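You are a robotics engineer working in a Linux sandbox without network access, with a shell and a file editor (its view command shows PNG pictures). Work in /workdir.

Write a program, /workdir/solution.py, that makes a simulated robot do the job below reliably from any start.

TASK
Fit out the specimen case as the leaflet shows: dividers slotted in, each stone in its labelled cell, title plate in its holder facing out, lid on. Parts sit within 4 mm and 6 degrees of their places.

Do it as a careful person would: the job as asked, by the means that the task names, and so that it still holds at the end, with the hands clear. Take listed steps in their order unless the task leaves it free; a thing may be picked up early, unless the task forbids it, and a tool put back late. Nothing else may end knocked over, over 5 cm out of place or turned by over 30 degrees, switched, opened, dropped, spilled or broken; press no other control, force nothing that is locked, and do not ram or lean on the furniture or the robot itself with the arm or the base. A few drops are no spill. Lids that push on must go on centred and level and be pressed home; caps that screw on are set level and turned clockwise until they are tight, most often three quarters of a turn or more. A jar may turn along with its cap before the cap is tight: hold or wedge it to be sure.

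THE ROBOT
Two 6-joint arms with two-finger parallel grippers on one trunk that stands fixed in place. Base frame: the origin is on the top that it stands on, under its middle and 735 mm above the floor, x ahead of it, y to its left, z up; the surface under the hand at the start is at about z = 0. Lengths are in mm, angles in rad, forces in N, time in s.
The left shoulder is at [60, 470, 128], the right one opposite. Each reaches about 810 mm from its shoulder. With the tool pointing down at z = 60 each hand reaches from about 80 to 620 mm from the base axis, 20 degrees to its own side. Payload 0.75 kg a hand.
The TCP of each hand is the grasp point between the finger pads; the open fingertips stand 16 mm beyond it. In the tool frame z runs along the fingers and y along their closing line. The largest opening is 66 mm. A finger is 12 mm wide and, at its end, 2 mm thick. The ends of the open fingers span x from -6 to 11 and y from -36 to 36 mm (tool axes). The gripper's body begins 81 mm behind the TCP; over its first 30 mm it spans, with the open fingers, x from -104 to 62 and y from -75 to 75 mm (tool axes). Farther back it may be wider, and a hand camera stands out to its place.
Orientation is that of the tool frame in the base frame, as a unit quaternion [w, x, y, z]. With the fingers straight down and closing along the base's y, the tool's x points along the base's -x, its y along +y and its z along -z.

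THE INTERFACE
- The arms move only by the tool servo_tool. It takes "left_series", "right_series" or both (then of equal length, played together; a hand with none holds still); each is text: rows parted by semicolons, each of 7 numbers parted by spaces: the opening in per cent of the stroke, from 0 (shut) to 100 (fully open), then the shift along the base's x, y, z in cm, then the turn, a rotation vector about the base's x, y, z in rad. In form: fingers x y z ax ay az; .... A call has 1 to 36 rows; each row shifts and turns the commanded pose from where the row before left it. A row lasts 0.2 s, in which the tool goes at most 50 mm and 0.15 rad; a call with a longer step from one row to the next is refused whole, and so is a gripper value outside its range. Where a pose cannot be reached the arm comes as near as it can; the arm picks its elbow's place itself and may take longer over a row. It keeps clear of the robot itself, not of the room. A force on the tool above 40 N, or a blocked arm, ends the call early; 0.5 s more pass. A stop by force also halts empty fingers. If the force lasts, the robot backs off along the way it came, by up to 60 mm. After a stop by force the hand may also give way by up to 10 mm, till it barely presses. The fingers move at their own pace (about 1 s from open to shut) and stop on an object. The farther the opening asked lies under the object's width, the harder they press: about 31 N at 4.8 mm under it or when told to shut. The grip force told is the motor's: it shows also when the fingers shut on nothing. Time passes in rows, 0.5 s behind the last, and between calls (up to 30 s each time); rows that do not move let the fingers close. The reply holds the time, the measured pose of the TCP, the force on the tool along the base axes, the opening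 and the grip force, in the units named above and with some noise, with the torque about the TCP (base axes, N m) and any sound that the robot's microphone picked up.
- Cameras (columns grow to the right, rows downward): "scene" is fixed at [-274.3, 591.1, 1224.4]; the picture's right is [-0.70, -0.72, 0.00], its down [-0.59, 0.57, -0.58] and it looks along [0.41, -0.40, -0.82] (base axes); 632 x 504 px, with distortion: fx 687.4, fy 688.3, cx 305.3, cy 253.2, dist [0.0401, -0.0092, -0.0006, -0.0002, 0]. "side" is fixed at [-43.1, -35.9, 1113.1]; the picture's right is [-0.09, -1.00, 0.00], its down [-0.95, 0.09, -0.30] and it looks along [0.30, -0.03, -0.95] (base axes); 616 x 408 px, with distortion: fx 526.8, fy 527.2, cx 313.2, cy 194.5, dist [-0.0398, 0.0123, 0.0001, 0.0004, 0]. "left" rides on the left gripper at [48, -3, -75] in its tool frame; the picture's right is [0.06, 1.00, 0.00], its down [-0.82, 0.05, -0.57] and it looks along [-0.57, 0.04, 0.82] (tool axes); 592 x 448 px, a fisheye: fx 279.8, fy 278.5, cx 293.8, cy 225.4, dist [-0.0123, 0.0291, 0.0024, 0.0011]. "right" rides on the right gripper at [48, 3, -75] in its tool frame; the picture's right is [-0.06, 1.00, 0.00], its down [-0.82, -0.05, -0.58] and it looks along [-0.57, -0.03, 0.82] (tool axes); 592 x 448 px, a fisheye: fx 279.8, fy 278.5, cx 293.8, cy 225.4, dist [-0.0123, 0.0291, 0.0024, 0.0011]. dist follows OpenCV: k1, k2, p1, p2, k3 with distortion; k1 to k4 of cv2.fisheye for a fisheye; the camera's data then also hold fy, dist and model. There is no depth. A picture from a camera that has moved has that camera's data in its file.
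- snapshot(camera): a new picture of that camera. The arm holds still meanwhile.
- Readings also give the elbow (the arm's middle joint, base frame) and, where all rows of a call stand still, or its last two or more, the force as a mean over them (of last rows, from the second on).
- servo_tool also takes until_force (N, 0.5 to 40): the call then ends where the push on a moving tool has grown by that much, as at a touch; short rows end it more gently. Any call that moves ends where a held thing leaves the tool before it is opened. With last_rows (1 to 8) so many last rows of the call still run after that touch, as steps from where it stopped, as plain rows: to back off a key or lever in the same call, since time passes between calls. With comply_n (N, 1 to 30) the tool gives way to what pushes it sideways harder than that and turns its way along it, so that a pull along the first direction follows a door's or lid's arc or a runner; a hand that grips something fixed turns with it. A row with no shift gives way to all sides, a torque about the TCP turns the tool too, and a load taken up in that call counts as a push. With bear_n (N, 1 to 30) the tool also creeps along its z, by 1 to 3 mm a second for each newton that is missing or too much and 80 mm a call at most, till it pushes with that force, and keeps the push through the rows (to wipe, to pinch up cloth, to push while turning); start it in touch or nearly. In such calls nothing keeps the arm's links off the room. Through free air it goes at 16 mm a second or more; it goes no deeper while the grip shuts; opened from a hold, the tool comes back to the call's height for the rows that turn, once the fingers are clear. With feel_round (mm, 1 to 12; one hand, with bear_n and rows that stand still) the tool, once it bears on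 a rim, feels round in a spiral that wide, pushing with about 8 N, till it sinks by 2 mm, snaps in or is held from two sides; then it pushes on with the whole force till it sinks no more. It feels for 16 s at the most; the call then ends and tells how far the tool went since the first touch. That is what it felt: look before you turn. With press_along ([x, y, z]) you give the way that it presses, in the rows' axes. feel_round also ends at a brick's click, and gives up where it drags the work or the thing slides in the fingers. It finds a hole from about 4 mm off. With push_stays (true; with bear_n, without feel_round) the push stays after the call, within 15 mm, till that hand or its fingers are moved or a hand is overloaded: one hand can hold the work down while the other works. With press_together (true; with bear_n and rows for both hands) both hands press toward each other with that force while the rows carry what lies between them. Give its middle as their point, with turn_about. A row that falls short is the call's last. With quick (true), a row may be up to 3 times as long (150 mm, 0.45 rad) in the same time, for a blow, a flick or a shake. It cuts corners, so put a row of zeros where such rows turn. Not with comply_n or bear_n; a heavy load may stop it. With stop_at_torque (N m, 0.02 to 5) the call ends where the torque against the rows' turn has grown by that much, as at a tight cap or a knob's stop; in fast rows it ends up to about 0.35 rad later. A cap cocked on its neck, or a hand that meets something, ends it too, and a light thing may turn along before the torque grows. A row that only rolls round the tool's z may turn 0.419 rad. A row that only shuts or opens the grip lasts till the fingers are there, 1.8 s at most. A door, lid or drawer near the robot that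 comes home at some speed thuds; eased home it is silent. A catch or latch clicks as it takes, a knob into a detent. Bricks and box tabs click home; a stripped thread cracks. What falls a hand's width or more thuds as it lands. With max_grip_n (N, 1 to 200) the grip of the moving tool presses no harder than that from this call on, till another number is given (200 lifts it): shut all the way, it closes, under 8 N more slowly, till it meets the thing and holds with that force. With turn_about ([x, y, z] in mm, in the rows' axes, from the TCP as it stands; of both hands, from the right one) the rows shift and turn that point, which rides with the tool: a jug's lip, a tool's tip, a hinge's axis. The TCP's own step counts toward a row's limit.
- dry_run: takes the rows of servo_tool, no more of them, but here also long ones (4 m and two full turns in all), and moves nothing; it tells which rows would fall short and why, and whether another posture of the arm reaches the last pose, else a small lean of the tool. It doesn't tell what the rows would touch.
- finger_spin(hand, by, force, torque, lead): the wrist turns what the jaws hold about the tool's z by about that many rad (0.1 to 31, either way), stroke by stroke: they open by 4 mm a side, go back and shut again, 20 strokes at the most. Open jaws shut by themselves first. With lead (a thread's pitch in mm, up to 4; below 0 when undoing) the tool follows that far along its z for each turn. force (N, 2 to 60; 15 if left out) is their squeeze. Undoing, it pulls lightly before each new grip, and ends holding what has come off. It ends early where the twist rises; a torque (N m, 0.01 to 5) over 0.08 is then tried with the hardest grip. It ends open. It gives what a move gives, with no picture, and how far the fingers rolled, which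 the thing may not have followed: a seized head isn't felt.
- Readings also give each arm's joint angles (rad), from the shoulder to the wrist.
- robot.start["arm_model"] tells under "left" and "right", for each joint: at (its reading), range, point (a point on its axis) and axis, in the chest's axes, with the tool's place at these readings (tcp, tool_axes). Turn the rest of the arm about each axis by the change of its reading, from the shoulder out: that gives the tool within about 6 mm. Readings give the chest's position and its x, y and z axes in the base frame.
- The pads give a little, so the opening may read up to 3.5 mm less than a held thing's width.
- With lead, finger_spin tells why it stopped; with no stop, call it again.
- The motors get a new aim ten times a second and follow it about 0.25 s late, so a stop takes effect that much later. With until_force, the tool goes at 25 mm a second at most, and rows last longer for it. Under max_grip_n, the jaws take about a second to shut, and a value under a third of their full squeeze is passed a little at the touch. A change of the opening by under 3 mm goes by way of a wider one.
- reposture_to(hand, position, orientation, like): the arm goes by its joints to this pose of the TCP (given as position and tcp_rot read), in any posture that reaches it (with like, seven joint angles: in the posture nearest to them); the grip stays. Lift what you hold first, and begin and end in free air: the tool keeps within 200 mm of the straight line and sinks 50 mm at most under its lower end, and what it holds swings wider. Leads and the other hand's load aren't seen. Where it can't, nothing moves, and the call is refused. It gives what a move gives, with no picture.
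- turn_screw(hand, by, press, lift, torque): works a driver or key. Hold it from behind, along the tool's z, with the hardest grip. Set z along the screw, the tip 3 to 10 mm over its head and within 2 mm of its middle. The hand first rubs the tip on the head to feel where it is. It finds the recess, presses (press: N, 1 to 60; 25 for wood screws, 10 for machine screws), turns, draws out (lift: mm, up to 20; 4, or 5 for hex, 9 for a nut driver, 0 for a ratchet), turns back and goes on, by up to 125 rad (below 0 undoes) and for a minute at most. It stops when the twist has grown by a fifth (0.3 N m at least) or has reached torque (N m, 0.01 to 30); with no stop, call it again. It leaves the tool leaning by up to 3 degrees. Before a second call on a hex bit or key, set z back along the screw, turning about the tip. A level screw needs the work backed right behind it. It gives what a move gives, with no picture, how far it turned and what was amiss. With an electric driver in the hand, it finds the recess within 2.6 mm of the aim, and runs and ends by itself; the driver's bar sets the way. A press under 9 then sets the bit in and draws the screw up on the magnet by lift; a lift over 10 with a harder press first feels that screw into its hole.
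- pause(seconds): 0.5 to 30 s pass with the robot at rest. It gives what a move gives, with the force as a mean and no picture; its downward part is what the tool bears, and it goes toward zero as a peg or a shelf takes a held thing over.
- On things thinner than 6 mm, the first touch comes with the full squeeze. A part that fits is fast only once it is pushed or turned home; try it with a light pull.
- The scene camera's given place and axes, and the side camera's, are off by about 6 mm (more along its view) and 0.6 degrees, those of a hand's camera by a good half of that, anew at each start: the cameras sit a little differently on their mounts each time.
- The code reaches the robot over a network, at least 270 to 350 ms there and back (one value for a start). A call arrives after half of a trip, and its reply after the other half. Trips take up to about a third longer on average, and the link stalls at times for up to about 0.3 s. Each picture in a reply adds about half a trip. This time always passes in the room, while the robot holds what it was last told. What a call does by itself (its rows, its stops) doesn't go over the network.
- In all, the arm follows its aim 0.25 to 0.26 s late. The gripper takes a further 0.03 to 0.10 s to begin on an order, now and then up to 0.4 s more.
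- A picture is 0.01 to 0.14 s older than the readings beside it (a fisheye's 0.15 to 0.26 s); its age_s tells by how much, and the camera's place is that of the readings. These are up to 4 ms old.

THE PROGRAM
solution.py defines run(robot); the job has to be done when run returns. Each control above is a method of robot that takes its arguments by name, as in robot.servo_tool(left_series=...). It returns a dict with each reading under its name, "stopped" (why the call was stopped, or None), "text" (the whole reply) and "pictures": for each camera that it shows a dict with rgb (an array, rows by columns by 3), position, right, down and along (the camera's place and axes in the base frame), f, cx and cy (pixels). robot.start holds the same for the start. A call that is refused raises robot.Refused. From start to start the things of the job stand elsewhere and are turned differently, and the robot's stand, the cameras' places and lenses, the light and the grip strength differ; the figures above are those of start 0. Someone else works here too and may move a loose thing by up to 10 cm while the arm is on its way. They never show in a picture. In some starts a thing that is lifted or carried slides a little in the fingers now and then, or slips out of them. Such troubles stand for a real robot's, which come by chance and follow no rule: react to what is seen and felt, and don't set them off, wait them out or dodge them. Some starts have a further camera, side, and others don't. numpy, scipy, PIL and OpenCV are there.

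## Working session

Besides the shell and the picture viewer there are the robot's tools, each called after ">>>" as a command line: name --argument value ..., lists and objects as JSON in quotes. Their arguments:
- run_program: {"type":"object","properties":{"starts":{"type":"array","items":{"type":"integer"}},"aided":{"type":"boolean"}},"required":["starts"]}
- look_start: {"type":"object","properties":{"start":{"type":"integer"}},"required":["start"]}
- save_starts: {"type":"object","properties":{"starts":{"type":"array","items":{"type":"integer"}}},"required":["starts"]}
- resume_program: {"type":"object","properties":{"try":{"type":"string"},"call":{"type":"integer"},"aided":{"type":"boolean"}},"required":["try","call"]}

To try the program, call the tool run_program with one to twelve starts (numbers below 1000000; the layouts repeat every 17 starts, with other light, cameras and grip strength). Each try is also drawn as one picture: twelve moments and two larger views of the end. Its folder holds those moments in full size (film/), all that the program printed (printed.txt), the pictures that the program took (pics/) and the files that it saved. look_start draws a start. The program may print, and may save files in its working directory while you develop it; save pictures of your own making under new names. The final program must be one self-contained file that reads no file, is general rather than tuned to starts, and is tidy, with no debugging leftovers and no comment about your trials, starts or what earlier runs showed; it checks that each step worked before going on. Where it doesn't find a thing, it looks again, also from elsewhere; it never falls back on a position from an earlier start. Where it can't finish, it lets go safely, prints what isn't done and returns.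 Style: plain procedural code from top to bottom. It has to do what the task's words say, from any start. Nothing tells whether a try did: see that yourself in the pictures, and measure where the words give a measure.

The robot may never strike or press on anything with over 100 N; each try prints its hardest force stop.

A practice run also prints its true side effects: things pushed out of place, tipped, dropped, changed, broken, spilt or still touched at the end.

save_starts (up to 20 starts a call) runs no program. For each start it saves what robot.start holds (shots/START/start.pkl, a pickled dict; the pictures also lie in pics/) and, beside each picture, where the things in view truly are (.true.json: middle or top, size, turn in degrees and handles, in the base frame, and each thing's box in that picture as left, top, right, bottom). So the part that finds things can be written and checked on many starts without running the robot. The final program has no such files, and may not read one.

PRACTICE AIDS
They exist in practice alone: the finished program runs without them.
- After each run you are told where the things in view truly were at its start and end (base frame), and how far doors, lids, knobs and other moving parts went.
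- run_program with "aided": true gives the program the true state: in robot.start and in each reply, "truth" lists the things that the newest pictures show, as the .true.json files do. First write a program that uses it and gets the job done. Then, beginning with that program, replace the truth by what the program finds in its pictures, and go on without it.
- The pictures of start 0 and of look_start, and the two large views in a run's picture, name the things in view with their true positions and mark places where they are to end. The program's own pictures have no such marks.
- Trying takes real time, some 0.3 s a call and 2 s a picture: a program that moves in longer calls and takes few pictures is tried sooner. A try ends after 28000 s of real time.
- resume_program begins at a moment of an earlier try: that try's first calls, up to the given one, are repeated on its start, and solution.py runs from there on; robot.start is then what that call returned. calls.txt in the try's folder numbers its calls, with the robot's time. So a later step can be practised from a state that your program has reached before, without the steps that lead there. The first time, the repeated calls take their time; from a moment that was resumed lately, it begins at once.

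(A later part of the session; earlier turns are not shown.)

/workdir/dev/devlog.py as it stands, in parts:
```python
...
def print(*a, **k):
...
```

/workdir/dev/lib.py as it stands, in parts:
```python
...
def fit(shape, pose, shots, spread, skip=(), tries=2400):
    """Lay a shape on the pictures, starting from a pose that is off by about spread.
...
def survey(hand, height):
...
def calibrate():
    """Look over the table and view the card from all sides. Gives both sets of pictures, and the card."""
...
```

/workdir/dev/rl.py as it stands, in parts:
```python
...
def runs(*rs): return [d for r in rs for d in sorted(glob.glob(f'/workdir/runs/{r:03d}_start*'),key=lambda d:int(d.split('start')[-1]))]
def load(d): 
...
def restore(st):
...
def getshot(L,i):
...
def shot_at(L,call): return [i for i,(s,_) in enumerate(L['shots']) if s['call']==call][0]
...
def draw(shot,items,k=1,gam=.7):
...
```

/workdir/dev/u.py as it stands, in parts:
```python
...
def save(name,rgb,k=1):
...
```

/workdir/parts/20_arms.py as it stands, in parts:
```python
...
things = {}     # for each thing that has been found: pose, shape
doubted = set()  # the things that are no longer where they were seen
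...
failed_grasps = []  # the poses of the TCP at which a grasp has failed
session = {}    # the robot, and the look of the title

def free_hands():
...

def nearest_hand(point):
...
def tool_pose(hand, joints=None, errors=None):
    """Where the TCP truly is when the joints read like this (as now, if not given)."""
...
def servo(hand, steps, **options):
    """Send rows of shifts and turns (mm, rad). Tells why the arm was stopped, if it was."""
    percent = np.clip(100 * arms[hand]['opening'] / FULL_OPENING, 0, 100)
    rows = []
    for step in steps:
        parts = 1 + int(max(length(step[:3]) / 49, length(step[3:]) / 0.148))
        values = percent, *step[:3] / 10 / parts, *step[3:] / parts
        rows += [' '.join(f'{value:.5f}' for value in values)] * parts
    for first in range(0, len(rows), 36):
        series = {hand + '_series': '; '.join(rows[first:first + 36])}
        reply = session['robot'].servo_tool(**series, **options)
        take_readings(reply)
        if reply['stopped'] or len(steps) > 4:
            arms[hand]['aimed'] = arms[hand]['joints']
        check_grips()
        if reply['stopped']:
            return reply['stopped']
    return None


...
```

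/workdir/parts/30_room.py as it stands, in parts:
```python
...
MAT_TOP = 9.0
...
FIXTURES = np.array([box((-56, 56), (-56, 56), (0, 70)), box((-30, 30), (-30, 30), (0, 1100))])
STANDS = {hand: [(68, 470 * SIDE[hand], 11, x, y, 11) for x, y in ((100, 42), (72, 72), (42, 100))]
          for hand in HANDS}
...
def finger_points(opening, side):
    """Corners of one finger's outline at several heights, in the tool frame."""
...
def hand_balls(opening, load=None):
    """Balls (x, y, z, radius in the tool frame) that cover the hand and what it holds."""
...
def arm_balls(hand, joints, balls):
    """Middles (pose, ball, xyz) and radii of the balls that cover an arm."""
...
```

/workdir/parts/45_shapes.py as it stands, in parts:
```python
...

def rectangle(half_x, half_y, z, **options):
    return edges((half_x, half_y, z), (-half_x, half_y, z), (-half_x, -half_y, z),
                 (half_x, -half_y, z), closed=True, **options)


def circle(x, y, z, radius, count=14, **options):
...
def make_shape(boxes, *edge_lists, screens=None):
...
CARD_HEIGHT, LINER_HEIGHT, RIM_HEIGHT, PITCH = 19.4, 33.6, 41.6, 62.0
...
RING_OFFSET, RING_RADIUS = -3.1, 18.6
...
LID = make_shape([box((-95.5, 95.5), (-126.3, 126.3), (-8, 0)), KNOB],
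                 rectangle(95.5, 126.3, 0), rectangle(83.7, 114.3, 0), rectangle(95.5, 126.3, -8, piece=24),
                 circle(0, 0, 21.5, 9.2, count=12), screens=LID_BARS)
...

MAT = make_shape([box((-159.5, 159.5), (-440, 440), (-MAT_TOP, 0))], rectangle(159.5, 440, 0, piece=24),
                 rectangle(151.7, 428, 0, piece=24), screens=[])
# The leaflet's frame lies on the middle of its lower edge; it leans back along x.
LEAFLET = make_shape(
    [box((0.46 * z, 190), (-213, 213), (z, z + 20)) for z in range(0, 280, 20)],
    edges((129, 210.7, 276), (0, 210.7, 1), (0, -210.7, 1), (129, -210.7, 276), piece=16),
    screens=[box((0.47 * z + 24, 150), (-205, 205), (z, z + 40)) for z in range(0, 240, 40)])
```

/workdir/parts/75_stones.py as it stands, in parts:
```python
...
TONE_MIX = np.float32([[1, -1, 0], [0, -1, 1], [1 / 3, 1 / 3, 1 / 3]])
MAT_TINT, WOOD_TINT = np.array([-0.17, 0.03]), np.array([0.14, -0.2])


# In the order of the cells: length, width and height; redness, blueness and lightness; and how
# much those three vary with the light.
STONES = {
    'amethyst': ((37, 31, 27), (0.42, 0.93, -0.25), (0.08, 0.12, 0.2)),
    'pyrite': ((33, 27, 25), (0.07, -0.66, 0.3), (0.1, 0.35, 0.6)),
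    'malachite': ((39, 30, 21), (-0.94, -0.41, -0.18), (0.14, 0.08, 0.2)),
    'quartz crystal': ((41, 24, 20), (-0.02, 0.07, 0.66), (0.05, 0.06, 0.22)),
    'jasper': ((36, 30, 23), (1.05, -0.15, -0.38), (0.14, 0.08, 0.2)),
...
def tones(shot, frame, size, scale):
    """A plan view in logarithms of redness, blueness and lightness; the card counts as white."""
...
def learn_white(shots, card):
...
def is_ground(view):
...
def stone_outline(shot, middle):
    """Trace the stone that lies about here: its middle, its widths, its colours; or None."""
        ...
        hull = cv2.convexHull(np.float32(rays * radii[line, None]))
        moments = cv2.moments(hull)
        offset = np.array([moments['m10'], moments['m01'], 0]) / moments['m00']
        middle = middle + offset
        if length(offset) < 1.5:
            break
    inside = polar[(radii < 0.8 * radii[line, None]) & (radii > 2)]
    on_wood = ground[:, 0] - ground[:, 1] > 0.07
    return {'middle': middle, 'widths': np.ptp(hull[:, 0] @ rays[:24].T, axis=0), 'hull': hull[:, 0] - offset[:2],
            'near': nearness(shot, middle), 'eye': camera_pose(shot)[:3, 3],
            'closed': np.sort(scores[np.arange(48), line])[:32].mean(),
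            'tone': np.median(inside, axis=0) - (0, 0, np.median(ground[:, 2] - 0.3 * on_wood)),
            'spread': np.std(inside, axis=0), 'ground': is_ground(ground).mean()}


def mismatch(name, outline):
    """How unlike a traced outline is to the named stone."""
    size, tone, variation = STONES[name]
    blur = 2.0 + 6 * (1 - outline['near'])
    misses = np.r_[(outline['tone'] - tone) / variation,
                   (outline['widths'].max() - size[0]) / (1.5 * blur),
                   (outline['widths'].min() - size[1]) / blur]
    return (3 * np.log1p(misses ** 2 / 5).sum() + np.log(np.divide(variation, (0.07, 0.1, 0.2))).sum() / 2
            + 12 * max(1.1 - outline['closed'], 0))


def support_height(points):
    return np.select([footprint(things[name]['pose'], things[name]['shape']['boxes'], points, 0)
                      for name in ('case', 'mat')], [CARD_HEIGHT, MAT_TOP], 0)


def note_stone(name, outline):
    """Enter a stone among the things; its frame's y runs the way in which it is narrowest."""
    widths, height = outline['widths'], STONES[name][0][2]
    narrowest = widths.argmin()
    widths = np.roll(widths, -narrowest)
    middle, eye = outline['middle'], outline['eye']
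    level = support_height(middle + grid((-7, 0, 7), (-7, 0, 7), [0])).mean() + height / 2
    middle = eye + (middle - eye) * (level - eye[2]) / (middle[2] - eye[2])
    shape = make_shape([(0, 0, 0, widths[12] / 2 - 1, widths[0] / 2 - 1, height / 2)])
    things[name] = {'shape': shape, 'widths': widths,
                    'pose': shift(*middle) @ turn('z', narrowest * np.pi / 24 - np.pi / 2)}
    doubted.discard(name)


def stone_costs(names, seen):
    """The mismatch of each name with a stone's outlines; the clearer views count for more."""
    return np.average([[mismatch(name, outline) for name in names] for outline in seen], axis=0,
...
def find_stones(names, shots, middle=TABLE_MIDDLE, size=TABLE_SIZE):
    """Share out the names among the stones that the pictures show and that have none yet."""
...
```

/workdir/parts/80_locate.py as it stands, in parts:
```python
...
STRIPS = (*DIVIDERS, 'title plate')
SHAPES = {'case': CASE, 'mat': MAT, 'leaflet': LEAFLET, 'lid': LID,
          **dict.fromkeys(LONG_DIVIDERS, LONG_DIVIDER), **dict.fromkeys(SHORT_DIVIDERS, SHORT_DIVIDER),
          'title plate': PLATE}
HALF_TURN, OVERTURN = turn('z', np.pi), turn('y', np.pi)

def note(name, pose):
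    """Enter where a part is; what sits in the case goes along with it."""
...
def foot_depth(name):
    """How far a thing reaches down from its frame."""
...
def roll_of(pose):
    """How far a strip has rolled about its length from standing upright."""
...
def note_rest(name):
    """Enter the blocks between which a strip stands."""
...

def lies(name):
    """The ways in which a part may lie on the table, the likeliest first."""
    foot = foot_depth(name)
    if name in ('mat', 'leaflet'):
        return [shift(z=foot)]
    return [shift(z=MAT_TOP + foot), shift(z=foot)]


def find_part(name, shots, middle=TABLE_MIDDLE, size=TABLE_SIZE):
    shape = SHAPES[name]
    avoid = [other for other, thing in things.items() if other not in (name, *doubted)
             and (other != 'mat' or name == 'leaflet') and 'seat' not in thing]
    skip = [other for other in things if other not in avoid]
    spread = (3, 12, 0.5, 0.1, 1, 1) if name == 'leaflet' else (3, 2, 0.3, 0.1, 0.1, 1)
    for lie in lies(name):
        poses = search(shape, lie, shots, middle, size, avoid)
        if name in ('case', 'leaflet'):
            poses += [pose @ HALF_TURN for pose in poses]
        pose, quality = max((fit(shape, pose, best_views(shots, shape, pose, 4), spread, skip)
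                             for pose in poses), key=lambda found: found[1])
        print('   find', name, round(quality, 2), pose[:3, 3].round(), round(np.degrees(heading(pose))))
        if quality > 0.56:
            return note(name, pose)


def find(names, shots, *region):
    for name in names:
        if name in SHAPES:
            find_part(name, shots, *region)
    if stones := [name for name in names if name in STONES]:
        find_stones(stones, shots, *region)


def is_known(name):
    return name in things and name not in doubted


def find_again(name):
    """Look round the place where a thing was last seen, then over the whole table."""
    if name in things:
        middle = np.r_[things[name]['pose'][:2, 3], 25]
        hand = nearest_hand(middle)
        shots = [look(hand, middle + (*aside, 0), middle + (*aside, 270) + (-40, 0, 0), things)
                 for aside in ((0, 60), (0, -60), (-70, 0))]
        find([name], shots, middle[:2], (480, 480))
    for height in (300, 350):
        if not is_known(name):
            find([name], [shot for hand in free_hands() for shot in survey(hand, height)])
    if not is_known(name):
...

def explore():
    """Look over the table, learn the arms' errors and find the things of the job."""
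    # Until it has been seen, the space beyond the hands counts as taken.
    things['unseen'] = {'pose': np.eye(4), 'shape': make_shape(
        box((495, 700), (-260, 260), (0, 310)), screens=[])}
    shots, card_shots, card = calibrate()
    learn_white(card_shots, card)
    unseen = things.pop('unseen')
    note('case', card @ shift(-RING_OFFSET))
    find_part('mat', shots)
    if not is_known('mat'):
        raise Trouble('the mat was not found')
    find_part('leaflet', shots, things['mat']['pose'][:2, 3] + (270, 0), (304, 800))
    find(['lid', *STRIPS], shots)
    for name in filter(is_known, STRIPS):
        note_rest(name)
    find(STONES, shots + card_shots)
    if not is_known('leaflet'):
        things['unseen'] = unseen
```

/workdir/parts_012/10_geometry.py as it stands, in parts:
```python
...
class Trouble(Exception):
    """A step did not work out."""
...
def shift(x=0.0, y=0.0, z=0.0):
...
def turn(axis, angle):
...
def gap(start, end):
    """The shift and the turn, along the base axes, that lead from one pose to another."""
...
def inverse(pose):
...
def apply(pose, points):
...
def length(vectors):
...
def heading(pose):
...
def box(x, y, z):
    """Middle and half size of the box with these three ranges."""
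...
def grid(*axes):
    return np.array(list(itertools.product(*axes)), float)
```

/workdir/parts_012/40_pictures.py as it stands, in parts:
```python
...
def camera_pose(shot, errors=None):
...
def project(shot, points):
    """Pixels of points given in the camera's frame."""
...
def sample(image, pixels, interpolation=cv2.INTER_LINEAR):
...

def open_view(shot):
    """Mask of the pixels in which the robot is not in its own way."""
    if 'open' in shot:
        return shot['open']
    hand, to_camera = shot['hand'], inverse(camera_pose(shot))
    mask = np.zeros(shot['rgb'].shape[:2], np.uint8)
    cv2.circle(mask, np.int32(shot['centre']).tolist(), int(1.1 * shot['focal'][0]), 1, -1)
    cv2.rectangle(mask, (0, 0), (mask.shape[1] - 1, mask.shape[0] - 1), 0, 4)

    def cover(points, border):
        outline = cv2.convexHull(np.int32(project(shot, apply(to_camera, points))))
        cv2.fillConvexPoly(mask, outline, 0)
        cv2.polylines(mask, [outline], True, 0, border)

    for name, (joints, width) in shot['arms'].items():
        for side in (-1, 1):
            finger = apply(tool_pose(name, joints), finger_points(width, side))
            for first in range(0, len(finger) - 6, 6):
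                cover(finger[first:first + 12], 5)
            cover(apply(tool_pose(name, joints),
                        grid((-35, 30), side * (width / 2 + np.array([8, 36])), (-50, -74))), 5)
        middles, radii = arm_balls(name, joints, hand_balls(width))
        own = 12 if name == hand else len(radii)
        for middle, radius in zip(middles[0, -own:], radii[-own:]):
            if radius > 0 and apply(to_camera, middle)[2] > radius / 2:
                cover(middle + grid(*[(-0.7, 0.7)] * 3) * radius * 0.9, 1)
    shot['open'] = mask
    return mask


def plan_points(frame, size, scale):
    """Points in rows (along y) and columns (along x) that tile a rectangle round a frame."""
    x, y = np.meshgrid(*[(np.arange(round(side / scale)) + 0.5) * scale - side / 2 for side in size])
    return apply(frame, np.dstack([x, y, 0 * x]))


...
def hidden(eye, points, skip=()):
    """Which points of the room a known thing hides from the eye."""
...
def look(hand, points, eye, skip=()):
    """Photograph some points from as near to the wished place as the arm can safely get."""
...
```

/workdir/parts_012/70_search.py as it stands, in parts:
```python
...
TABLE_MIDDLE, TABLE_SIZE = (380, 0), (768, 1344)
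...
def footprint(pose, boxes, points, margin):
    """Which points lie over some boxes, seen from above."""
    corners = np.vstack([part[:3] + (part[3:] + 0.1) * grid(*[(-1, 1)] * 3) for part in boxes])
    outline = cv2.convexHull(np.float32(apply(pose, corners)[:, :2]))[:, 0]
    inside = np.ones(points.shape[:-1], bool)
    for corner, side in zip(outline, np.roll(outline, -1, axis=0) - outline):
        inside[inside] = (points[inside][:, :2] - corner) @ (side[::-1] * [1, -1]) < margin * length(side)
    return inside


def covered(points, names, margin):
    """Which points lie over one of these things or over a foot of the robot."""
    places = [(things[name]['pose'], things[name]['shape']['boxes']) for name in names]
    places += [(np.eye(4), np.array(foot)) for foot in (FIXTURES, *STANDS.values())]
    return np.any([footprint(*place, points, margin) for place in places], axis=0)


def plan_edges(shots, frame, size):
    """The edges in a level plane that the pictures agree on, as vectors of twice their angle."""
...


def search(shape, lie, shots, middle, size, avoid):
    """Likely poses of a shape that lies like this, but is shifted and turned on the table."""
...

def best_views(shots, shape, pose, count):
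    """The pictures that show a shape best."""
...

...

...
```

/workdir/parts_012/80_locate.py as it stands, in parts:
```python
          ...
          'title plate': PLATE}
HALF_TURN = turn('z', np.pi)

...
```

```bash
cd /workdir; cp -r parts parts_015; python - <<'E'
import re
def sub(f,a,b,c=1):
    p='parts/'+f;s=open(p).read();assert a in s,(f,a);open(p,'w').write(s.replace(a,b,c))
def between(f,a,b,new):
    p='parts/'+f;s=open(p).read();i=s.index(a);j=s.index(b,i) if b else len(s);open(p,'w').write(s[:i]+new+s[j:])

sub('20_arms.py',"session = {}    # the robot, and the look of the title","session = {}    # the robot")
sub('20_arms.py',"""        reply = session['robot'].servo_tool(**series, **options)
""","""        try:
            reply = session['robot'].servo_tool(**series)
        except session['robot'].Refused as refusal:
            raise Trouble(f'a move of the {hand} arm was refused') from refusal
""")
s=open('parts/20_arms.py').read().replace(', **options','');open('parts/20_arms.py','w').write(s)

between('40_pictures.py','def open_view','def plan_points','''def cover(mask, shot, points, border):
    """Clear the pixels of a mask that lie within the outline of some points of the room."""
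    points = apply(inverse(camera_pose(shot)), points)
    if (ahead := points[:, 2] > 0).any():
        outline = cv2.convexHull(np.int32(project(shot, points[ahead])))
        cv2.fillConvexPoly(mask, outline, 0)
        cv2.polylines(mask, [outline], True, 0, border)


def open_view(shot):
    """Mask of the pixels in which the robot is not in its own way."""
    if 'open' in shot:
        return shot['open']
    mask = shot['open'] = np.zeros(shot['rgb'].shape[:2], np.uint8)
    cv2.circle(mask, np.int32(shot['centre']).tolist(), int(1.1 * shot['focal'][0]), 1, -1)
    cv2.rectangle(mask, (0, 0), (mask.shape[1] - 1, mask.shape[0] - 1), 0, 4)
    for hand, (joints, width) in shot['arms'].items():
        tool = tool_pose(hand, joints)
        for side in (-1, 1):
            finger = apply(tool, finger_points(width, side))
            for first in range(0, len(finger) - 6, 6):
                cover(mask, shot, finger[first:first + 12], 5)
            carriage = grid((-35, 30), side * (width / 2 + np.array([8, 36])), (-50, -74))
            cover(mask, shot, apply(tool, carriage), 5)
        middles, radii = arm_balls(hand, joints, hand_balls(width))
        count = 12 if hand == shot['hand'] else len(radii)
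        depths = apply(inverse(camera_pose(shot)), middles[0])[:, 2]
        for middle, radius, depth in zip(middles[0, -count:], radii[-count:], depths[-count:]):
            if 0 < radius < 2 * depth:
                cover(mask, shot, middle + CORNERS * radius * 0.63, 1)
    return mask


def without(shot, names):
    """The picture with these things painted over."""
    keep = np.ones(shot['rgb'].shape[:2], np.float32)
    for thing in (things[name] for name in names):
        for part in thing['shape']['screens']:
            along = np.eye(3)[part[3:].argmax()] * part[3:].max()
            for share in np.linspace(-7 / 8, 7 / 8, 8):
                piece = part[:3] + share * along + CORNERS * (part[3:] - 7 / 8 * along)
                cover(keep, shot, apply(thing['pose'], piece), 6)
    fill = (cv2.GaussianBlur(shot['rgb'] * keep[..., None], (0, 0), 10)
            / (cv2.GaussianBlur(keep, (0, 0), 10)[..., None] + 1e-4))
    share = np.minimum(2 * cv2.GaussianBlur(1 - keep, (0, 0), 2), 1)[..., None]
    return shot | {'rgb': np.uint8(shot['rgb'] * (1 - share) + fill * share)}


''')
sub('10_geometry.py',"    return np.array(list(itertools.product(*axes)), float)\n","    return np.array(list(itertools.product(*axes)), float)\n\n\nCORNERS = grid((-1, 1), (-1, 1), (-1, 1))\n")
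sub('70_search.py',"grid(*[(-1, 1)] * 3) for part in boxes","CORNERS for part in boxes")
between('70_search.py','def covered','def plan_edges','''def covered(points, names, margin, blocks=()):
    """Which points lie over one of these things or blocks, or over a foot of the robot."""
    places = [(things[name]['pose'], things[name]['shape']['boxes']) for name in names]
    places += [(np.eye(4), np.array(foot)) for foot in (FIXTURES, *STANDS.values())]
    return np.any([footprint(*place, points, margin) for place in (*places, *blocks)], axis=0)


''')
between('45_shapes.py','MAT = make_shape',"# The leaflet's frame",'''MAT_BORDER = [bar for s in (-1, 1) for bar in (box((151.7 * s, 159.5 * s), (-440, 440), (-MAT_TOP, 0)),
                                               box((-159.5, 159.5), (428 * s, 440 * s), (-MAT_TOP, 0)))]
MAT = make_shape([box((-159.5, 159.5), (-440, 440), (-MAT_TOP, 0))], rectangle(159.5, 440, 0, piece=24),
                 rectangle(151.7, 428, 0, piece=24), screens=MAT_BORDER)
# The shelf beyond the mat's far right corner, in the frame of the mat.
SHELF = make_shape([box((294, 420), (-462, -900), (-MAT_TOP, 135))])
''')

sub('75_stones.py',"MAT_TINT, WOOD_TINT = np.array([-0.17, 0.03]), np.array([0.14, -0.2])\n\n\n","MAT_TINT, WOOD_TINT, CARD_TINT = np.array([(-0.17, 0.03), (0.14, -0.2), (0.01, -0.03)])\n\n")
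sub('75_stones.py',"""    return {'middle': middle, 'widths': np.ptp(hull[:, 0] @ rays[:24].T, axis=0), 'hull': hull[:, 0] - offset[:2],""","""    return {'middle': middle, 'widths': np.ptp(hull[:, 0] @ rays[:24].T, axis=0),""")
sub('75_stones.py',"""(0, 0, np.median(ground[:, 2] - 0.3 * on_wood)),
            'spread': np.std(inside, axis=0), 'ground': is_ground(ground).mean()}
""","""(0, 0, np.median(ground[:, 2] - 0.3 * on_wood))}


def outline_in_case(name, shot):
    """Find a stone that lies in the case by its colour: its middle and its widths; or None."""
    size, tone, variation = STONES[name]
    frame, eye = things['case']['pose'] @ shift(z=0.7 * size[2]), camera_pose(shot)[:3, 3]
    view, valid = tones(shot, frame, (180, 240), 2)
    points = plan_points(frame, (180, 240), 2)
    on_card = eye + (points[valid] - eye) * (eye[2] - CARD_HEIGHT - 1) / (eye[2] - frame[2, 3])
    valid[valid] = ~hidden(eye, on_card, STONES)
    for other in STONES:
        if 'seat' in things.get(other, {}):
            valid &= length(points - things[other]['pose'][:3, 3]) > 26
    valid = cv2.erode(np.float32(valid), np.ones((3, 3)))
    if valid.sum() < 100:
        return None
    view = cv2.GaussianBlur(view, (0, 0), 0.7)
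    view[..., 2] -= np.percentile(view[valid > 0, 2], 60) - 0.35
    stony = np.exp(-0.5 * length((view - tone) / np.add(variation, (0, 0, 0.3))) ** 2)
    bare = np.exp(-0.5 * length((view[..., :2] - CARD_TINT) / (0.035, 0.06)) ** 2)
    likeness = valid * stony / (stony + bare + 0.01)
    score = cv2.GaussianBlur(likeness, (0, 0), 3.5) / cv2.GaussianBlur(valid, (0, 0), 3.5).clip(0.8)
    score += 0.2 * (length((points - things[name]['pose'][:3, 3])[..., :2]) < 22)
    print('   in case', name, score.max().round(2))
    if score.max() < 0.55:
        return None
    near = length(points - points[np.unravel_index(score.argmax(), score.shape)]) < 23
    weights, angles = likeness[near] ** 2, np.arange(24) * np.pi / 24
    long_axis = np.linalg.eigh(np.cov(points[near, :2].T, aweights=weights))[1][:, 1]
    angles -= np.arctan2(long_axis[1], long_axis[0])
    return {'middle': np.average(points[near], axis=0, weights=weights), 'eye': eye,
            'widths': np.hypot(size[0] * np.cos(angles), size[1] * np.sin(angles))}
""")

between('80_locate.py','def lies','def explore','''def find_part(name, shots, middle=TABLE_MIDDLE, size=TABLE_SIZE):
    """Search for a part that stands level on the mat or on the table."""
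    shape = SHAPES[name]
    avoid = [other for other, thing in things.items() if other not in (name, *doubted)
             and (other != 'mat' or name == 'leaflet') and 'seat' not in thing]
    skip = [other for other in things if other not in avoid]
    spread = (3, 12, 0.5, 0.1, 1, 1) if name == 'leaflet' else (3, 2, 0.3, 0.1, 0.1, 1)
    for level in [0] if name in ('mat', 'leaflet') else [MAT_TOP, 0]:
        poses = search(shape, shift(z=level + foot_depth(name)), shots, middle, size, avoid)
        if name in ('case', 'leaflet'):
            poses += [pose @ HALF_TURN for pose in poses]
        pose, quality = max((fit(shape, pose, best_views(shots, shape, pose, 4), spread, skip)
                             for pose in poses), key=lambda found: found[1])
        print('   find', name, round(quality, 2), pose[:3, 3].round(), round(np.degrees(heading(pose))))
        if quality > 0.56:
            return note(name, pose)


def likelihood(name, pose, shots):
    """How well (0 to 1) a part could lie like this, and show in the pictures."""
    part = SHAPES[name]['boxes'][0]
    points = apply(pose, part[:3] + part[3:] * grid((-1, -0.5, 0, 0.5, 1), (-1, 1), (-1, 1)))
    above = (points[:, 2] - support_height(points)).min()
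    shown = np.mean([in_view(shot, points) for shot in shots])
    return (np.interp(above, (-6, -2, 3, 45, 55), (0, 1, 1, 0.85, 0)) * min(0.4 + shown, 1)
            * (0.9 if pose[2, 2] < -0.7 else 1))


def find_fallen(name, shots, middle=TABLE_MIDDLE, size=TABLE_SIZE):
    """Search for a part that may lie any way up, on the table or across other things."""
    shape, last = SHAPES[name], things[name]['pose']
    shots = [without(shot, filter(is_known, things)) for shot in shots]
    poses = [pose for level in (12, 24, 38, 52, 64) for roll in (0, np.pi / 2)[:1 + (name in STRIPS)]
             for pose in search(shape, shift(z=level) @ turn('x', roll), shots, middle, size, ())[:4]]
    spread = np.array([6, 5, 5, 15 if name in STRIPS else 5, 5, 5])
    for scale, keep, rolls in ((1, 10, (0, -0.7, 0.7)), (0.7, 5, (0, np.pi)), (0.3, 1, ())):
        found = []
        for pose in poses:
            views = best_views(shots, shape, pose, 4)
            pose, quality = fit(shape, pose, views, spread * scale, things)
            found.append((quality * likelihood(name, pose, views), pose))
        found = sorted(found, key=lambda fitted: -fitted[0])[:keep]
        poses = [pose @ turn('x', roll * (name in STRIPS)) for _, pose in found for roll in rolls]
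    quality, pose = found[0]
    print('   fallen', name, round(quality, 2), pose[:3, 3].round(), np.degrees([heading(pose), roll_of(pose), pose[2, 0]]).round())
    if quality > 0.42:
        # In a short fall, the ends do not change places.
        note(name, pose if pose[:3, 0] @ last[:3, 0] > 0 else pose @ HALF_TURN)


def find(name, shots, *region):
    if name in STONES:
        find_stones([name], shots, *region)
        for shot in shots if name in doubted else ():
            if outline := outline_in_case(name, shot):
                return note_stone(name, outline)
    elif name not in things or name not in STRIPS:
        find_part(name, shots, *region)
    if name in doubted and name in (*STRIPS, 'lid'):
        find_fallen(name, shots, *region)


def is_known(name):
    return name in things and name not in doubted


def find_again(name):
    """Look round the place where a thing was last seen, then over the whole table."""
    if name in things:
        middle, shots = np.r_[things[name]['pose'][:2, 3], 25], []
        for aside in ((0, 60, 0), (0, -60, 0), (-70, 0, 0), (60, 0, 0)):
            with contextlib.suppress(Trouble):
                spot = middle + aside
                shots.append(look(nearest_hand(middle), spot, spot + (-40, 0, 270), things))
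        if shots:
            find(name, shots, middle[:2], (480, 480))
    for height in (300, 350):
        if not is_known(name):
            find(name, [shot for hand in free_hands() for shot in survey(hand, height)])
    if not is_known(name):
        raise Trouble(f'the {name} is nowhere to be seen')


def refit(name, pose, shots, spread, slides=(0,)):
    """Fit a part where it is thought to be, unless it shows clearly better farther off."""
    near = fit(SHAPES[name], pose, shots, spread, [name])
    far = max((fit(SHAPES[name], pose @ shift(along), shots, np.multiply(spread, 2.5), [name])
               for along in slides), key=lambda found: found[1])
    return far if far[1] > near[1] + 0.04 else near


def confirm(name, shot):
    """Make a thing's place exact from a close picture, in which it has to show where expected."""
    pose = things[name]['pose']
    if name in STONES and support_height(pose[None, :3, 3])[0] == CARD_HEIGHT:
        if outline := outline_in_case(name, shot):
            return note_stone(name, outline)
    elif name in STONES:
        outline = stone_outline(shot, pose[:3, 3])
        print('   confirm', name, outline and round(mismatch(name, outline), 1))
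        if outline and mismatch(name, outline) < 7:
            return note_stone(name, outline)
    else:
        spread = np.r_[2 * length(pose[:2, :3].T), 0.7 * np.abs(pose[2, :3])]
        if name == 'case':
            pose = shift(*pose[:2, 3], CARD_HEIGHT) @ turn('z', heading(pose))
            spread = 2, 2, 1, 0.2, 0.2, 0.7
        pose, quality = fit(SHAPES[name], pose, [shot], spread, [name])
        print('   confirm', name, round(quality, 2), (gap(things[name]['pose'], pose) * [1, 1, 1, 57, 57, 57]).round(1))
        if quality > 0.45:
            return note(name, pose)
    doubted.add(name)
    raise Trouble(f'the {name} is not where it was')


''')
between('80_locate.py',"    # Until it has been seen",None,'''    # Until it has been seen, the space beyond the hands counts as taken.
    things['unseen'] = {'pose': np.eye(4), 'shape': make_shape(
        [box((495, 700), (-260, 260), (0, 310)), box((600, 850), (-260, -900), (0, 150))], screens=[])}
    shots, card_shots, card = calibrate()
    learn_white(card_shots, card)
    unseen = things.pop('unseen')
    note('case', card @ shift(-RING_OFFSET))
    find_part('mat', shots)
    if not is_known('mat'):
        raise Trouble('the mat was not found')
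    find_part('leaflet', shots, things['mat']['pose'][:2, 3] + (270, 0), (304, 800))
    note('shelf', things['mat']['pose'] @ turn('z', np.pi * (things['mat']['pose'][0, 0] < 0)))
    for name in ('lid', *STRIPS):
        find_part(name, shots)
    for name in filter(is_known, STRIPS):
        note_rest(name)
    if not is_known('leaflet'):
        things['unseen'] = unseen
    find_stones(list(STONES), shots + card_shots)
''')
sub('80_locate.py',"'leaflet': LEAFLET, 'lid': LID,","'leaflet': LEAFLET, 'shelf': SHELF, 'lid': LID,")
sub('80_locate.py',"HALF_TURN, OVERTURN = turn('z', np.pi), turn('y', np.pi)","HALF_TURN = turn('z', np.pi)")
between('70_search.py','def best_views',None,'''def in_view(shot, points):
    pixels = project(shot, apply(inverse(camera_pose(shot)), points))
    return sample(open_view(shot), pixels[None], cv2.INTER_NEAREST)[0]


def best_views(shots, shape, pose, count):
    """The pictures that show a shape best."""
    points = apply(pose, shape['edges'][::3, :3])
    return sorted(shots, key=lambda shot: -(
        in_view(shot, points) / length(points - camera_pose(shot)[:3, 3])).sum())[:count]


''')
E
cd dev; python build.py lib; cat > n2.py <<'E'
from rl import *
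ims=[]
for d in runs(15):
  L=load(d)
  for name,calls,mid in L['notes']:
    restore(L['shots'][shot_at(L,calls[0])][1]);shots=[getshot(L,shot_at(L,c)) for c in calls];things['mat']['shape']=MAT
    t=time.time();print(d[-7:],end='');find_fallen(name,shots,mid[:2],(480,480));pose=things[name]['pose']
    im=draw(shots[0],[(SHAPES[name],pose,(255,0,255))],1);c=np.int32(project(shots[0],apply(inverse(camera_pose(shots[0])),pose[:3,3]))).clip(140,308+np.array([144,0]))
    ims.append(im[c[1]-140:c[1]+140,c[0]-140:c[0]+140])
print(time.time()-t)
u.save('a',u.grid(ims,5),1.3)
E
OMP_NUM_THREADS=1 python n2.py
```

```text
start20  File "<stdin>", line 87
    ""","""(0, 0, np.median(ground[:, 2] - 0.3 * on_wood))}
        ^^^^^^^^^^^^^^^^^^^^^^^^^^^^^^^^^^^^^^^^^^^^^^^^^^^
SyntaxError: invalid syntax. Perhaps you forgot a comma?
Traceback (most recent call last):
  File "/workdir/dev/n2.py", line 7, in <module>
    t=time.time();print(d[-7:],end='');find_fallen(name,shots,mid[:2],(480,480));pose=things[name]['pose']
                                       ^^^^^^^^^^^
NameError: name 'find_fallen' is not defined. Did you mean: 'find_again'?
```

View /workdir/v/a.png

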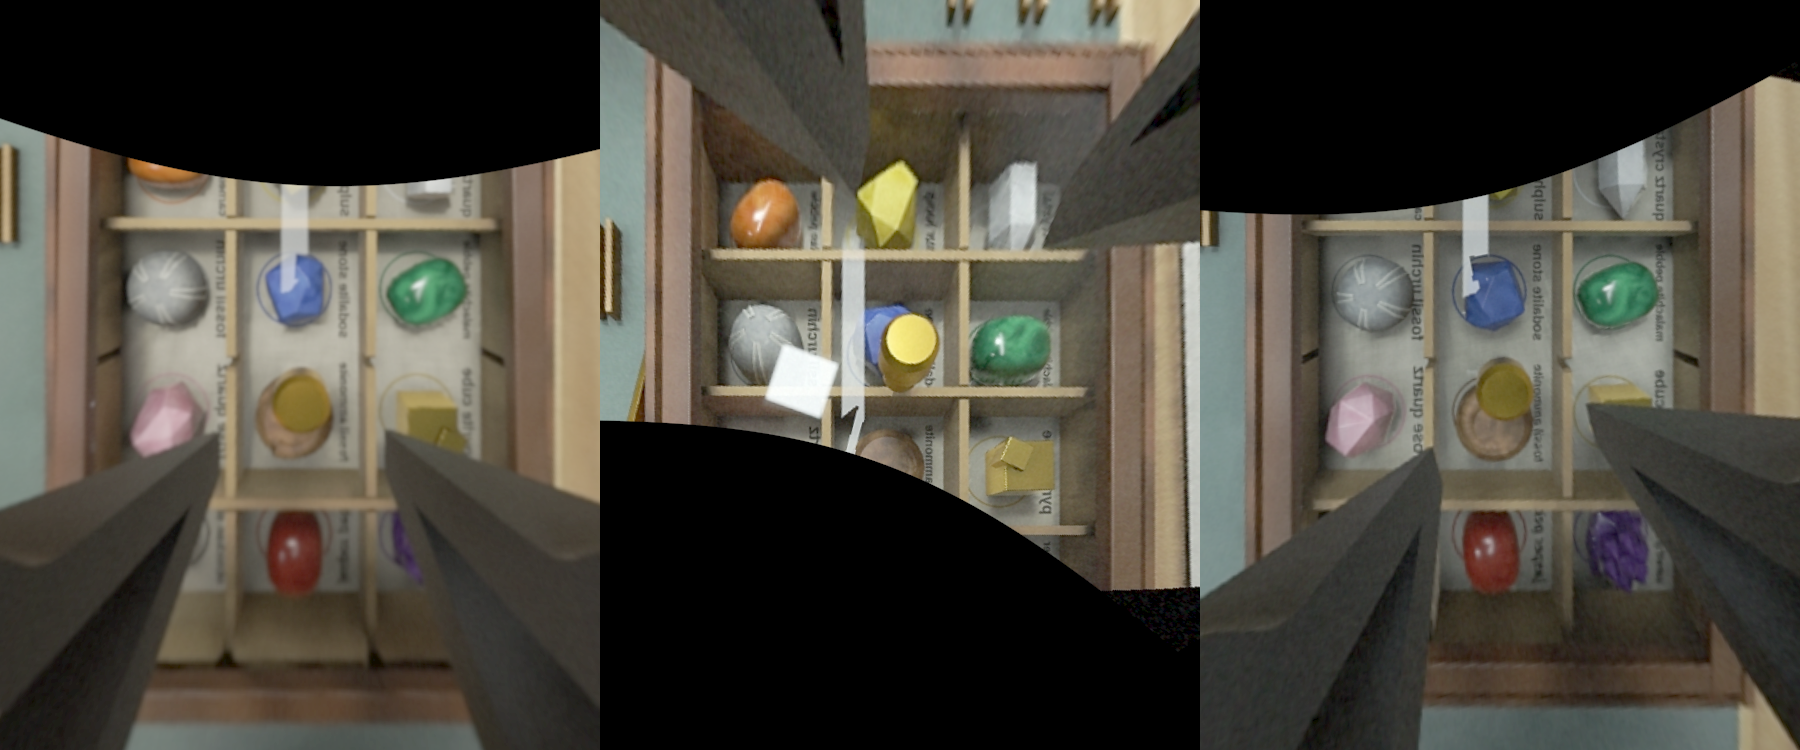

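```bash
cd /workdir; cat > dev/ed.py <<'E'
def sub(f,a,b,c=1):
    p='/workdir/parts/'+f;s=open(p).read();assert a in s,(f,a);open(p,'w').write(s.replace(a,b,c))
def between(f,a,b,new):
    p='/workdir/parts/'+f;s=open(p).read();i=s.index(a);j=s.index(b,i) if b else len(s);open(p,'w').write(s[:i]+new+s[j:])
E
diff -r parts parts_015 && cd dev && python - <<'E'
from ed import *
sub('20_arms.py',"session = {}    # the robot, and the look of the title","session = {}    # the robot")
sub('20_arms.py','''        reply = session['robot'].servo_tool(**series, **options)
''','''        try:
            reply = session['robot'].servo_tool(**series)
        except session['robot'].Refused as refusal:
            raise Trouble(f'a move of the {hand} arm was refused') from refusal
''')
sub('20_arms.py',', **options','',99)

between('40_pictures.py','def open_view','def plan_points','''def cover(mask, shot, points, border):
    """Clear the pixels of a mask that lie within the outline of some points of the room."""
    points = apply(inverse(camera_pose(shot)), points)
    if (ahead := points[:, 2] > 0).any():
        outline = cv2.convexHull(np.int32(project(shot, points[ahead])))
        cv2.fillConvexPoly(mask, outline, 0)
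        cv2.polylines(mask, [outline], True, 0, border)


def open_view(shot):
    """Mask of the pixels in which the robot is not in its own way."""
    if 'open' in shot:
        return shot['open']
    mask = shot['open'] = np.zeros(shot['rgb'].shape[:2], np.uint8)
    cv2.circle(mask, np.int32(shot['centre']).tolist(), int(1.1 * shot['focal'][0]), 1, -1)
    cv2.rectangle(mask, (0, 0), (mask.shape[1] - 1, mask.shape[0] - 1), 0, 4)
    for hand, (joints, width) in shot['arms'].items():
        tool = tool_pose(hand, joints)
        for side in (-1, 1):
            finger = apply(tool, finger_points(width, side))
            for first in range(0, len(finger) - 6, 6):
                cover(mask, shot, finger[first:first + 12], 5)
            carriage = grid((-35, 30), side * (width / 2 + np.array([8, 36])), (-50, -74))
            cover(mask, shot, apply(tool, carriage), 5)
        middles, radii = arm_balls(hand, joints, hand_balls(width))
        count = 12 if hand == shot['hand'] else len(radii)
        depths = apply(inverse(camera_pose(shot)), middles[0])[:, 2]
        for middle, radius, depth in zip(middles[0, -count:], radii[-count:], depths[-count:]):
            if 0 < radius < 2 * depth:
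                cover(mask, shot, middle + CORNERS * radius * 0.63, 1)
    return mask


def without(shot, names):
    """The picture with these things painted over."""
    keep = np.ones(shot['rgb'].shape[:2], np.float32)
    for thing in (things[name] for name in names):
        for part in thing['shape']['screens']:
            along = np.eye(3)[part[3:].argmax()] * part[3:].max()
            for share in np.linspace(-7 / 8, 7 / 8, 8):
                piece = part[:3] + share * along + CORNERS * (part[3:] - 7 / 8 * along)
                cover(keep, shot, apply(thing['pose'], piece), 6)
    fill = (cv2.GaussianBlur(shot['rgb'] * keep[..., None], (0, 0), 10)
            / (cv2.GaussianBlur(keep, (0, 0), 10)[..., None] + 1e-4))
    share = np.minimum(2 * cv2.GaussianBlur(1 - keep, (0, 0), 2), 1)[..., None]
    return shot | {'rgb': np.uint8(shot['rgb'] * (1 - share) + fill * share)}


''')
sub('10_geometry.py',"    return np.array(list(itertools.product(*axes)), float)\n","    return np.array(list(itertools.product(*axes)), float)\n\n\nCORNERS = grid((-1, 1), (-1, 1), (-1, 1))\n")
sub('70_search.py',"grid(*[(-1, 1)] * 3) for part in boxes","CORNERS for part in boxes")
between('70_search.py','def covered','def plan_edges','''def covered(points, names, margin, blocks=()):
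    """Which points lie over one of these things or blocks, or over a foot of the robot."""
    places = [(things[name]['pose'], things[name]['shape']['boxes']) for name in names]
    places += [(np.eye(4), np.array(foot)) for foot in (FIXTURES, *STANDS.values())]
    return np.any([footprint(*place, points, margin) for place in (*places, *blocks)], axis=0)


''')
between('45_shapes.py','MAT = make_shape',"# The leaflet's frame",'''MAT_BORDER = [bar for s in (-1, 1) for bar in (box((151.7 * s, 159.5 * s), (-440, 440), (-MAT_TOP, 0)),
                                               box((-159.5, 159.5), (428 * s, 440 * s), (-MAT_TOP, 0)))]
MAT = make_shape([box((-159.5, 159.5), (-440, 440), (-MAT_TOP, 0))], rectangle(159.5, 440, 0, piece=24),
                 rectangle(151.7, 428, 0, piece=24), screens=MAT_BORDER)
# The shelf beyond the mat's far right corner, in the frame of the mat.
SHELF = make_shape([box((294, 420), (-462, -900), (-MAT_TOP, 135))])
''')

sub('75_stones.py',"MAT_TINT, WOOD_TINT = np.array([-0.17, 0.03]), np.array([0.14, -0.2])\n\n\n","MAT_TINT, WOOD_TINT, CARD_TINT = np.array([(-0.17, 0.03), (0.14, -0.2), (0.01, -0.03)])\n\n")
sub('75_stones.py'," 'hull': hull[:, 0] - offset[:2],","")
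sub('75_stones.py','''(0, 0, np.median(ground[:, 2] - 0.3 * on_wood)),
            'spread': np.std(inside, axis=0), 'ground': is_ground(ground).mean()}
''','''(0, 0, np.median(ground[:, 2] - 0.3 * on_wood))}


def outline_in_case(name, shot):
    """Find a stone that lies in the case by its colour: its middle and its widths; or None."""
    size, tone, variation = STONES[name]
    frame, eye = things['case']['pose'] @ shift(z=0.7 * size[2]), camera_pose(shot)[:3, 3]
    view, valid = tones(shot, frame, (180, 240), 2)
    points = plan_points(frame, (180, 240), 2)
    on_card = eye + (points[valid] - eye) * (eye[2] - CARD_HEIGHT - 1) / (eye[2] - frame[2, 3])
    valid[valid] = ~hidden(eye, on_card, STONES)
    for other in STONES:
        if 'seat' in things.get(other, {}):
            valid &= length(points - things[other]['pose'][:3, 3]) > 26
    valid = cv2.erode(np.float32(valid), np.ones((3, 3)))
    if valid.sum() < 100:
        return None
    view = cv2.GaussianBlur(view, (0, 0), 0.7)
    view[..., 2] -= np.percentile(view[valid > 0, 2], 60) - 0.35
    stony = np.exp(-0.5 * length((view - tone) / np.add(variation, (0, 0, 0.3))) ** 2)
    bare = np.exp(-0.5 * length((view[..., :2] - CARD_TINT) / (0.035, 0.06)) ** 2)
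    likeness = valid * stony / (stony + bare + 0.01)
    score = cv2.GaussianBlur(likeness, (0, 0), 3.5) / cv2.GaussianBlur(valid, (0, 0), 3.5).clip(0.8)
    score += 0.2 * (length((points - things[name]['pose'][:3, 3])[..., :2]) < 22)
    print('   in case', name, score.max().round(2))
    if score.max() < 0.55:
        return None
    near = length(points - points[np.unravel_index(score.argmax(), score.shape)]) < 23
    weights, angles = likeness[near] ** 2, np.arange(24) * np.pi / 24
    long_axis = np.linalg.eigh(np.cov(points[near, :2].T, aweights=weights))[1][:, 1]
    angles -= np.arctan2(long_axis[1], long_axis[0])
    return {'middle': np.average(points[near], axis=0, weights=weights), 'eye': eye,
            'widths': np.hypot(size[0] * np.cos(angles), size[1] * np.sin(angles))}
''')

between('80_locate.py','def lies','def explore','''def find_part(name, shots, middle=TABLE_MIDDLE, size=TABLE_SIZE):
    """Search for a part that stands level on the mat or on the table."""
    shape = SHAPES[name]
    avoid = [other for other, thing in things.items() if other not in (name, *doubted)
             and (other != 'mat' or name == 'leaflet') and 'seat' not in thing]
    skip = [other for other in things if other not in avoid]
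    spread = (3, 12, 0.5, 0.1, 1, 1) if name == 'leaflet' else (3, 2, 0.3, 0.1, 0.1, 1)
    for level in [0] if name in ('mat', 'leaflet') else [MAT_TOP, 0]:
        poses = search(shape, shift(z=level + foot_depth(name)), shots, middle, size, avoid)
        if name in ('case', 'leaflet'):
            poses += [pose @ HALF_TURN for pose in poses]
        pose, quality = max((fit(shape, pose, best_views(shots, shape, pose, 4), spread, skip)
                             for pose in poses), key=lambda found: found[1])
        print('   find', name, round(quality, 2), pose[:3, 3].round(), round(np.degrees(heading(pose))))
        if quality > 0.56:
            return note(name, pose)


def likelihood(name, pose, shots):
    """How well (0 to 1) a part could lie like this, and show in the pictures."""
    part = SHAPES[name]['boxes'][0]
    points = apply(pose, part[:3] + part[3:] * grid((-1, -0.5, 0, 0.5, 1), (-1, 1), (-1, 1)))
    above = (points[:, 2] - support_height(points)).min()
    shown = np.mean([in_view(shot, points) for shot in shots])
    return (np.interp(above, (-6, -2, 3, 45, 55), (0, 1, 1, 0.85, 0)) * min(0.4 + shown, 1)
            * (0.9 if pose[2, 2] < -0.7 else 1))


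def find_fallen(name, shots, middle=TABLE_MIDDLE, size=TABLE_SIZE):
    """Search for a part that may lie any way up, on the table or across other things."""
    shape, last = SHAPES[name], things[name]['pose']
    shots = [without(shot, filter(is_known, things)) for shot in shots]
    poses = [pose for level in (12, 24, 38, 52, 64) for roll in (0, np.pi / 2)[:1 + (name in STRIPS)]
             for pose in search(shape, shift(z=level) @ turn('x', roll), shots, middle, size, ())[:4]]
    spread = np.array([6, 5, 5, 15 if name in STRIPS else 5, 5, 5])
    for scale, keep, rolls in ((1, 10, (0, -0.7, 0.7)), (0.7, 5, (0, np.pi)), (0.3, 1, ())):
        found = []
        for pose in poses:
            views = best_views(shots, shape, pose, 4)
            pose, quality = fit(shape, pose, views, spread * scale, things)
            found.append((quality * likelihood(name, pose, views), pose))
        found = sorted(found, key=lambda fitted: -fitted[0])[:keep]
        poses = [pose @ turn('x', roll * (name in STRIPS)) for _, pose in found for roll in rolls]
    quality, pose = found[0]
    print('   fallen', name, round(quality, 2), pose[:3, 3].round(), np.degrees([heading(pose), roll_of(pose), pose[2, 0]]).round())
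    if quality > 0.42:
        # In a short fall, the ends do not change places.
        note(name, pose if pose[:3, 0] @ last[:3, 0] > 0 else pose @ HALF_TURN)


def find(name, shots, *region):
    if name in STONES:
        find_stones([name], shots, *region)
        for shot in shots if name in doubted else ():
            if outline := outline_in_case(name, shot):
                return note_stone(name, outline)
    elif name not in things or name not in STRIPS:
        find_part(name, shots, *region)
    if name in doubted and name in (*STRIPS, 'lid'):
        find_fallen(name, shots, *region)


def is_known(name):
    return name in things and name not in doubted


def find_again(name):
    """Look round the place where a thing was last seen, then over the whole table."""
    if name in things:
        middle, shots = np.r_[things[name]['pose'][:2, 3], 25], []
        for aside in ((0, 60, 0), (0, -60, 0), (-70, 0, 0), (60, 0, 0)):
            with contextlib.suppress(Trouble):
                spot = middle + aside
                shots.append(look(nearest_hand(middle), spot, spot + (-40, 0, 270), things))
        if shots:
            find(name, shots, middle[:2], (480, 480))
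    for height in (300, 350):
        if not is_known(name):
            find(name, [shot for hand in free_hands() for shot in survey(hand, height)])
    if not is_known(name):
        raise Trouble(f'the {name} is nowhere to be seen')


def refit(name, pose, shots, spread, slides=(0,)):
    """Fit a part where it is thought to be, unless it shows clearly better farther off."""
    near = fit(SHAPES[name], pose, shots, spread, [name])
    far = max((fit(SHAPES[name], pose @ shift(along), shots, np.multiply(spread, 2.5), [name])
               for along in slides), key=lambda found: found[1])
    return far if far[1] > near[1] + 0.04 else near


def confirm(name, shot):
    """Make a thing's place exact from a close picture, in which it has to show where expected."""
    pose = things[name]['pose']
    if name in STONES and support_height(pose[None, :3, 3])[0] == CARD_HEIGHT:
        if outline := outline_in_case(name, shot):
            return note_stone(name, outline)
    elif name in STONES:
        outline = stone_outline(shot, pose[:3, 3])
        print('   confirm', name, outline and round(mismatch(name, outline), 1))
        if outline and mismatch(name, outline) < 7:
            return note_stone(name, outline)
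    else:
        spread = np.r_[2 * length(pose[:2, :3].T), 0.7 * np.abs(pose[2, :3])]
        if name == 'case':
            pose = shift(*pose[:2, 3], CARD_HEIGHT) @ turn('z', heading(pose))
            spread = 2, 2, 1, 0.2, 0.2, 0.7
        pose, quality = fit(SHAPES[name], pose, [shot], spread, [name])
        print('   confirm', name, round(quality, 2), (gap(things[name]['pose'], pose) * [1, 1, 1, 57, 57, 57]).round(1))
        if quality > 0.45:
            return note(name, pose)
    doubted.add(name)
    raise Trouble(f'the {name} is not where it was')


''')
between('80_locate.py',"    # Until it has been seen",None,'''    # Until it has been seen, the space beyond the hands counts as taken.
    things['unseen'] = {'pose': np.eye(4), 'shape': make_shape(
        [box((495, 700), (-260, 260), (0, 310)), box((600, 850), (-260, -900), (0, 150))], screens=[])}
    shots, card_shots, card = calibrate()
    learn_white(card_shots, card)
    unseen = things.pop('unseen')
    note('case', card @ shift(-RING_OFFSET))
    find_part('mat', shots)
    if not is_known('mat'):
        raise Trouble('the mat was not found')
    find_part('leaflet', shots, things['mat']['pose'][:2, 3] + (270, 0), (304, 800))
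    note('shelf', things['mat']['pose'] @ turn('z', np.pi * (things['mat']['pose'][0, 0] < 0)))
    for name in ('lid', *STRIPS):
        find_part(name, shots)
    for name in filter(is_known, STRIPS):
        note_rest(name)
    if not is_known('leaflet'):
        things['unseen'] = unseen
    find_stones(list(STONES), shots + card_shots)
''')
sub('80_locate.py',"'leaflet': LEAFLET, 'lid': LID,","'leaflet': LEAFLET, 'shelf': SHELF, 'lid': LID,")
sub('80_locate.py',"HALF_TURN, OVERTURN = turn('z', np.pi), turn('y', np.pi)","HALF_TURN = turn('z', np.pi)")
between('70_search.py','def best_views',None,'''def in_view(shot, points):
    pixels = project(shot, apply(inverse(camera_pose(shot)), points))
    return sample(open_view(shot), pixels[None], cv2.INTER_NEAREST)[0]


def best_views(shots, shape, pose, count):
    """The pictures that show a shape best."""
    points = apply(pose, shape['edges'][::3, :3])
    return sorted(shots, key=lambda shot: -(
        in_view(shot, points) / length(points - camera_pose(shot)[:3, 3])).sum())[:count]


''')
E
python build.py lib;OMP_NUM_THREADS=1 python n2.py
```

```text
start20   fallen title plate 0.83 [ 247. -132.   25.] [-90.  -1.  -1.]
start20   fallen first short divider 0.88 [ 483. -349.   21.] [-90.  -0.  -0.]
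start20   fallen first long divider 0.75 [251. 239.  21.] [-90.   0.   0.]
start20   fallen second short divider 0.89 [ 483. -348.   22.] [-90.   0.   0.]
start20   fallen second long divider 0.75 [251. 244.  21.] [-90.  -0.  -0.]
start23   fallen first short divider 0.7 [346.  59.  46.] [ 76. -92. -15.]
start23   fallen first long divider 0.75 [248. 345.  23.] [-90.  -0.  -0.]
start23   fallen second short divider 0.83 [ 388. -249.   22.] [90. -1.  0.]
start23   fallen second long divider 0.74 [193. 344.  23.] [-90.   0.  -0.]
start28   fallen title plate 0.86 [244. -31.  24.] [-91.  -0.   0.]
start28   fallen first short divider 0.75 [ 492. -251.   15.] [ 90. 111.   0.]
start28   fallen first long divider 0.51 [581.  23.  16.] [ 89. -34.  -1.]
start28   fallen second short divider 0.86 [ 438. -251.   21.] [-91.   1.  -0.]
start28   fallen second long divider 0.73 [251. 345.  23.] [90.  0.  0.]
start32   fallen title plate 0.8 [ 220. -126.   11.] [85. 87.  0.]
start32   fallen first short divider 0.69 [ 566. -177.   24.] [ 89. -17.   2.]
start32   fallen first long divider 0.79 [249. 240.  22.] [-90.   0.  -0.]
start32   fallen second short divider 0.58 [478. -56.  33.] [-90.  17.   0.]
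start32   fallen second long divider 0.79 [249. 244.  22.] [-90.   0.  -0.]
7.667213678359985
```

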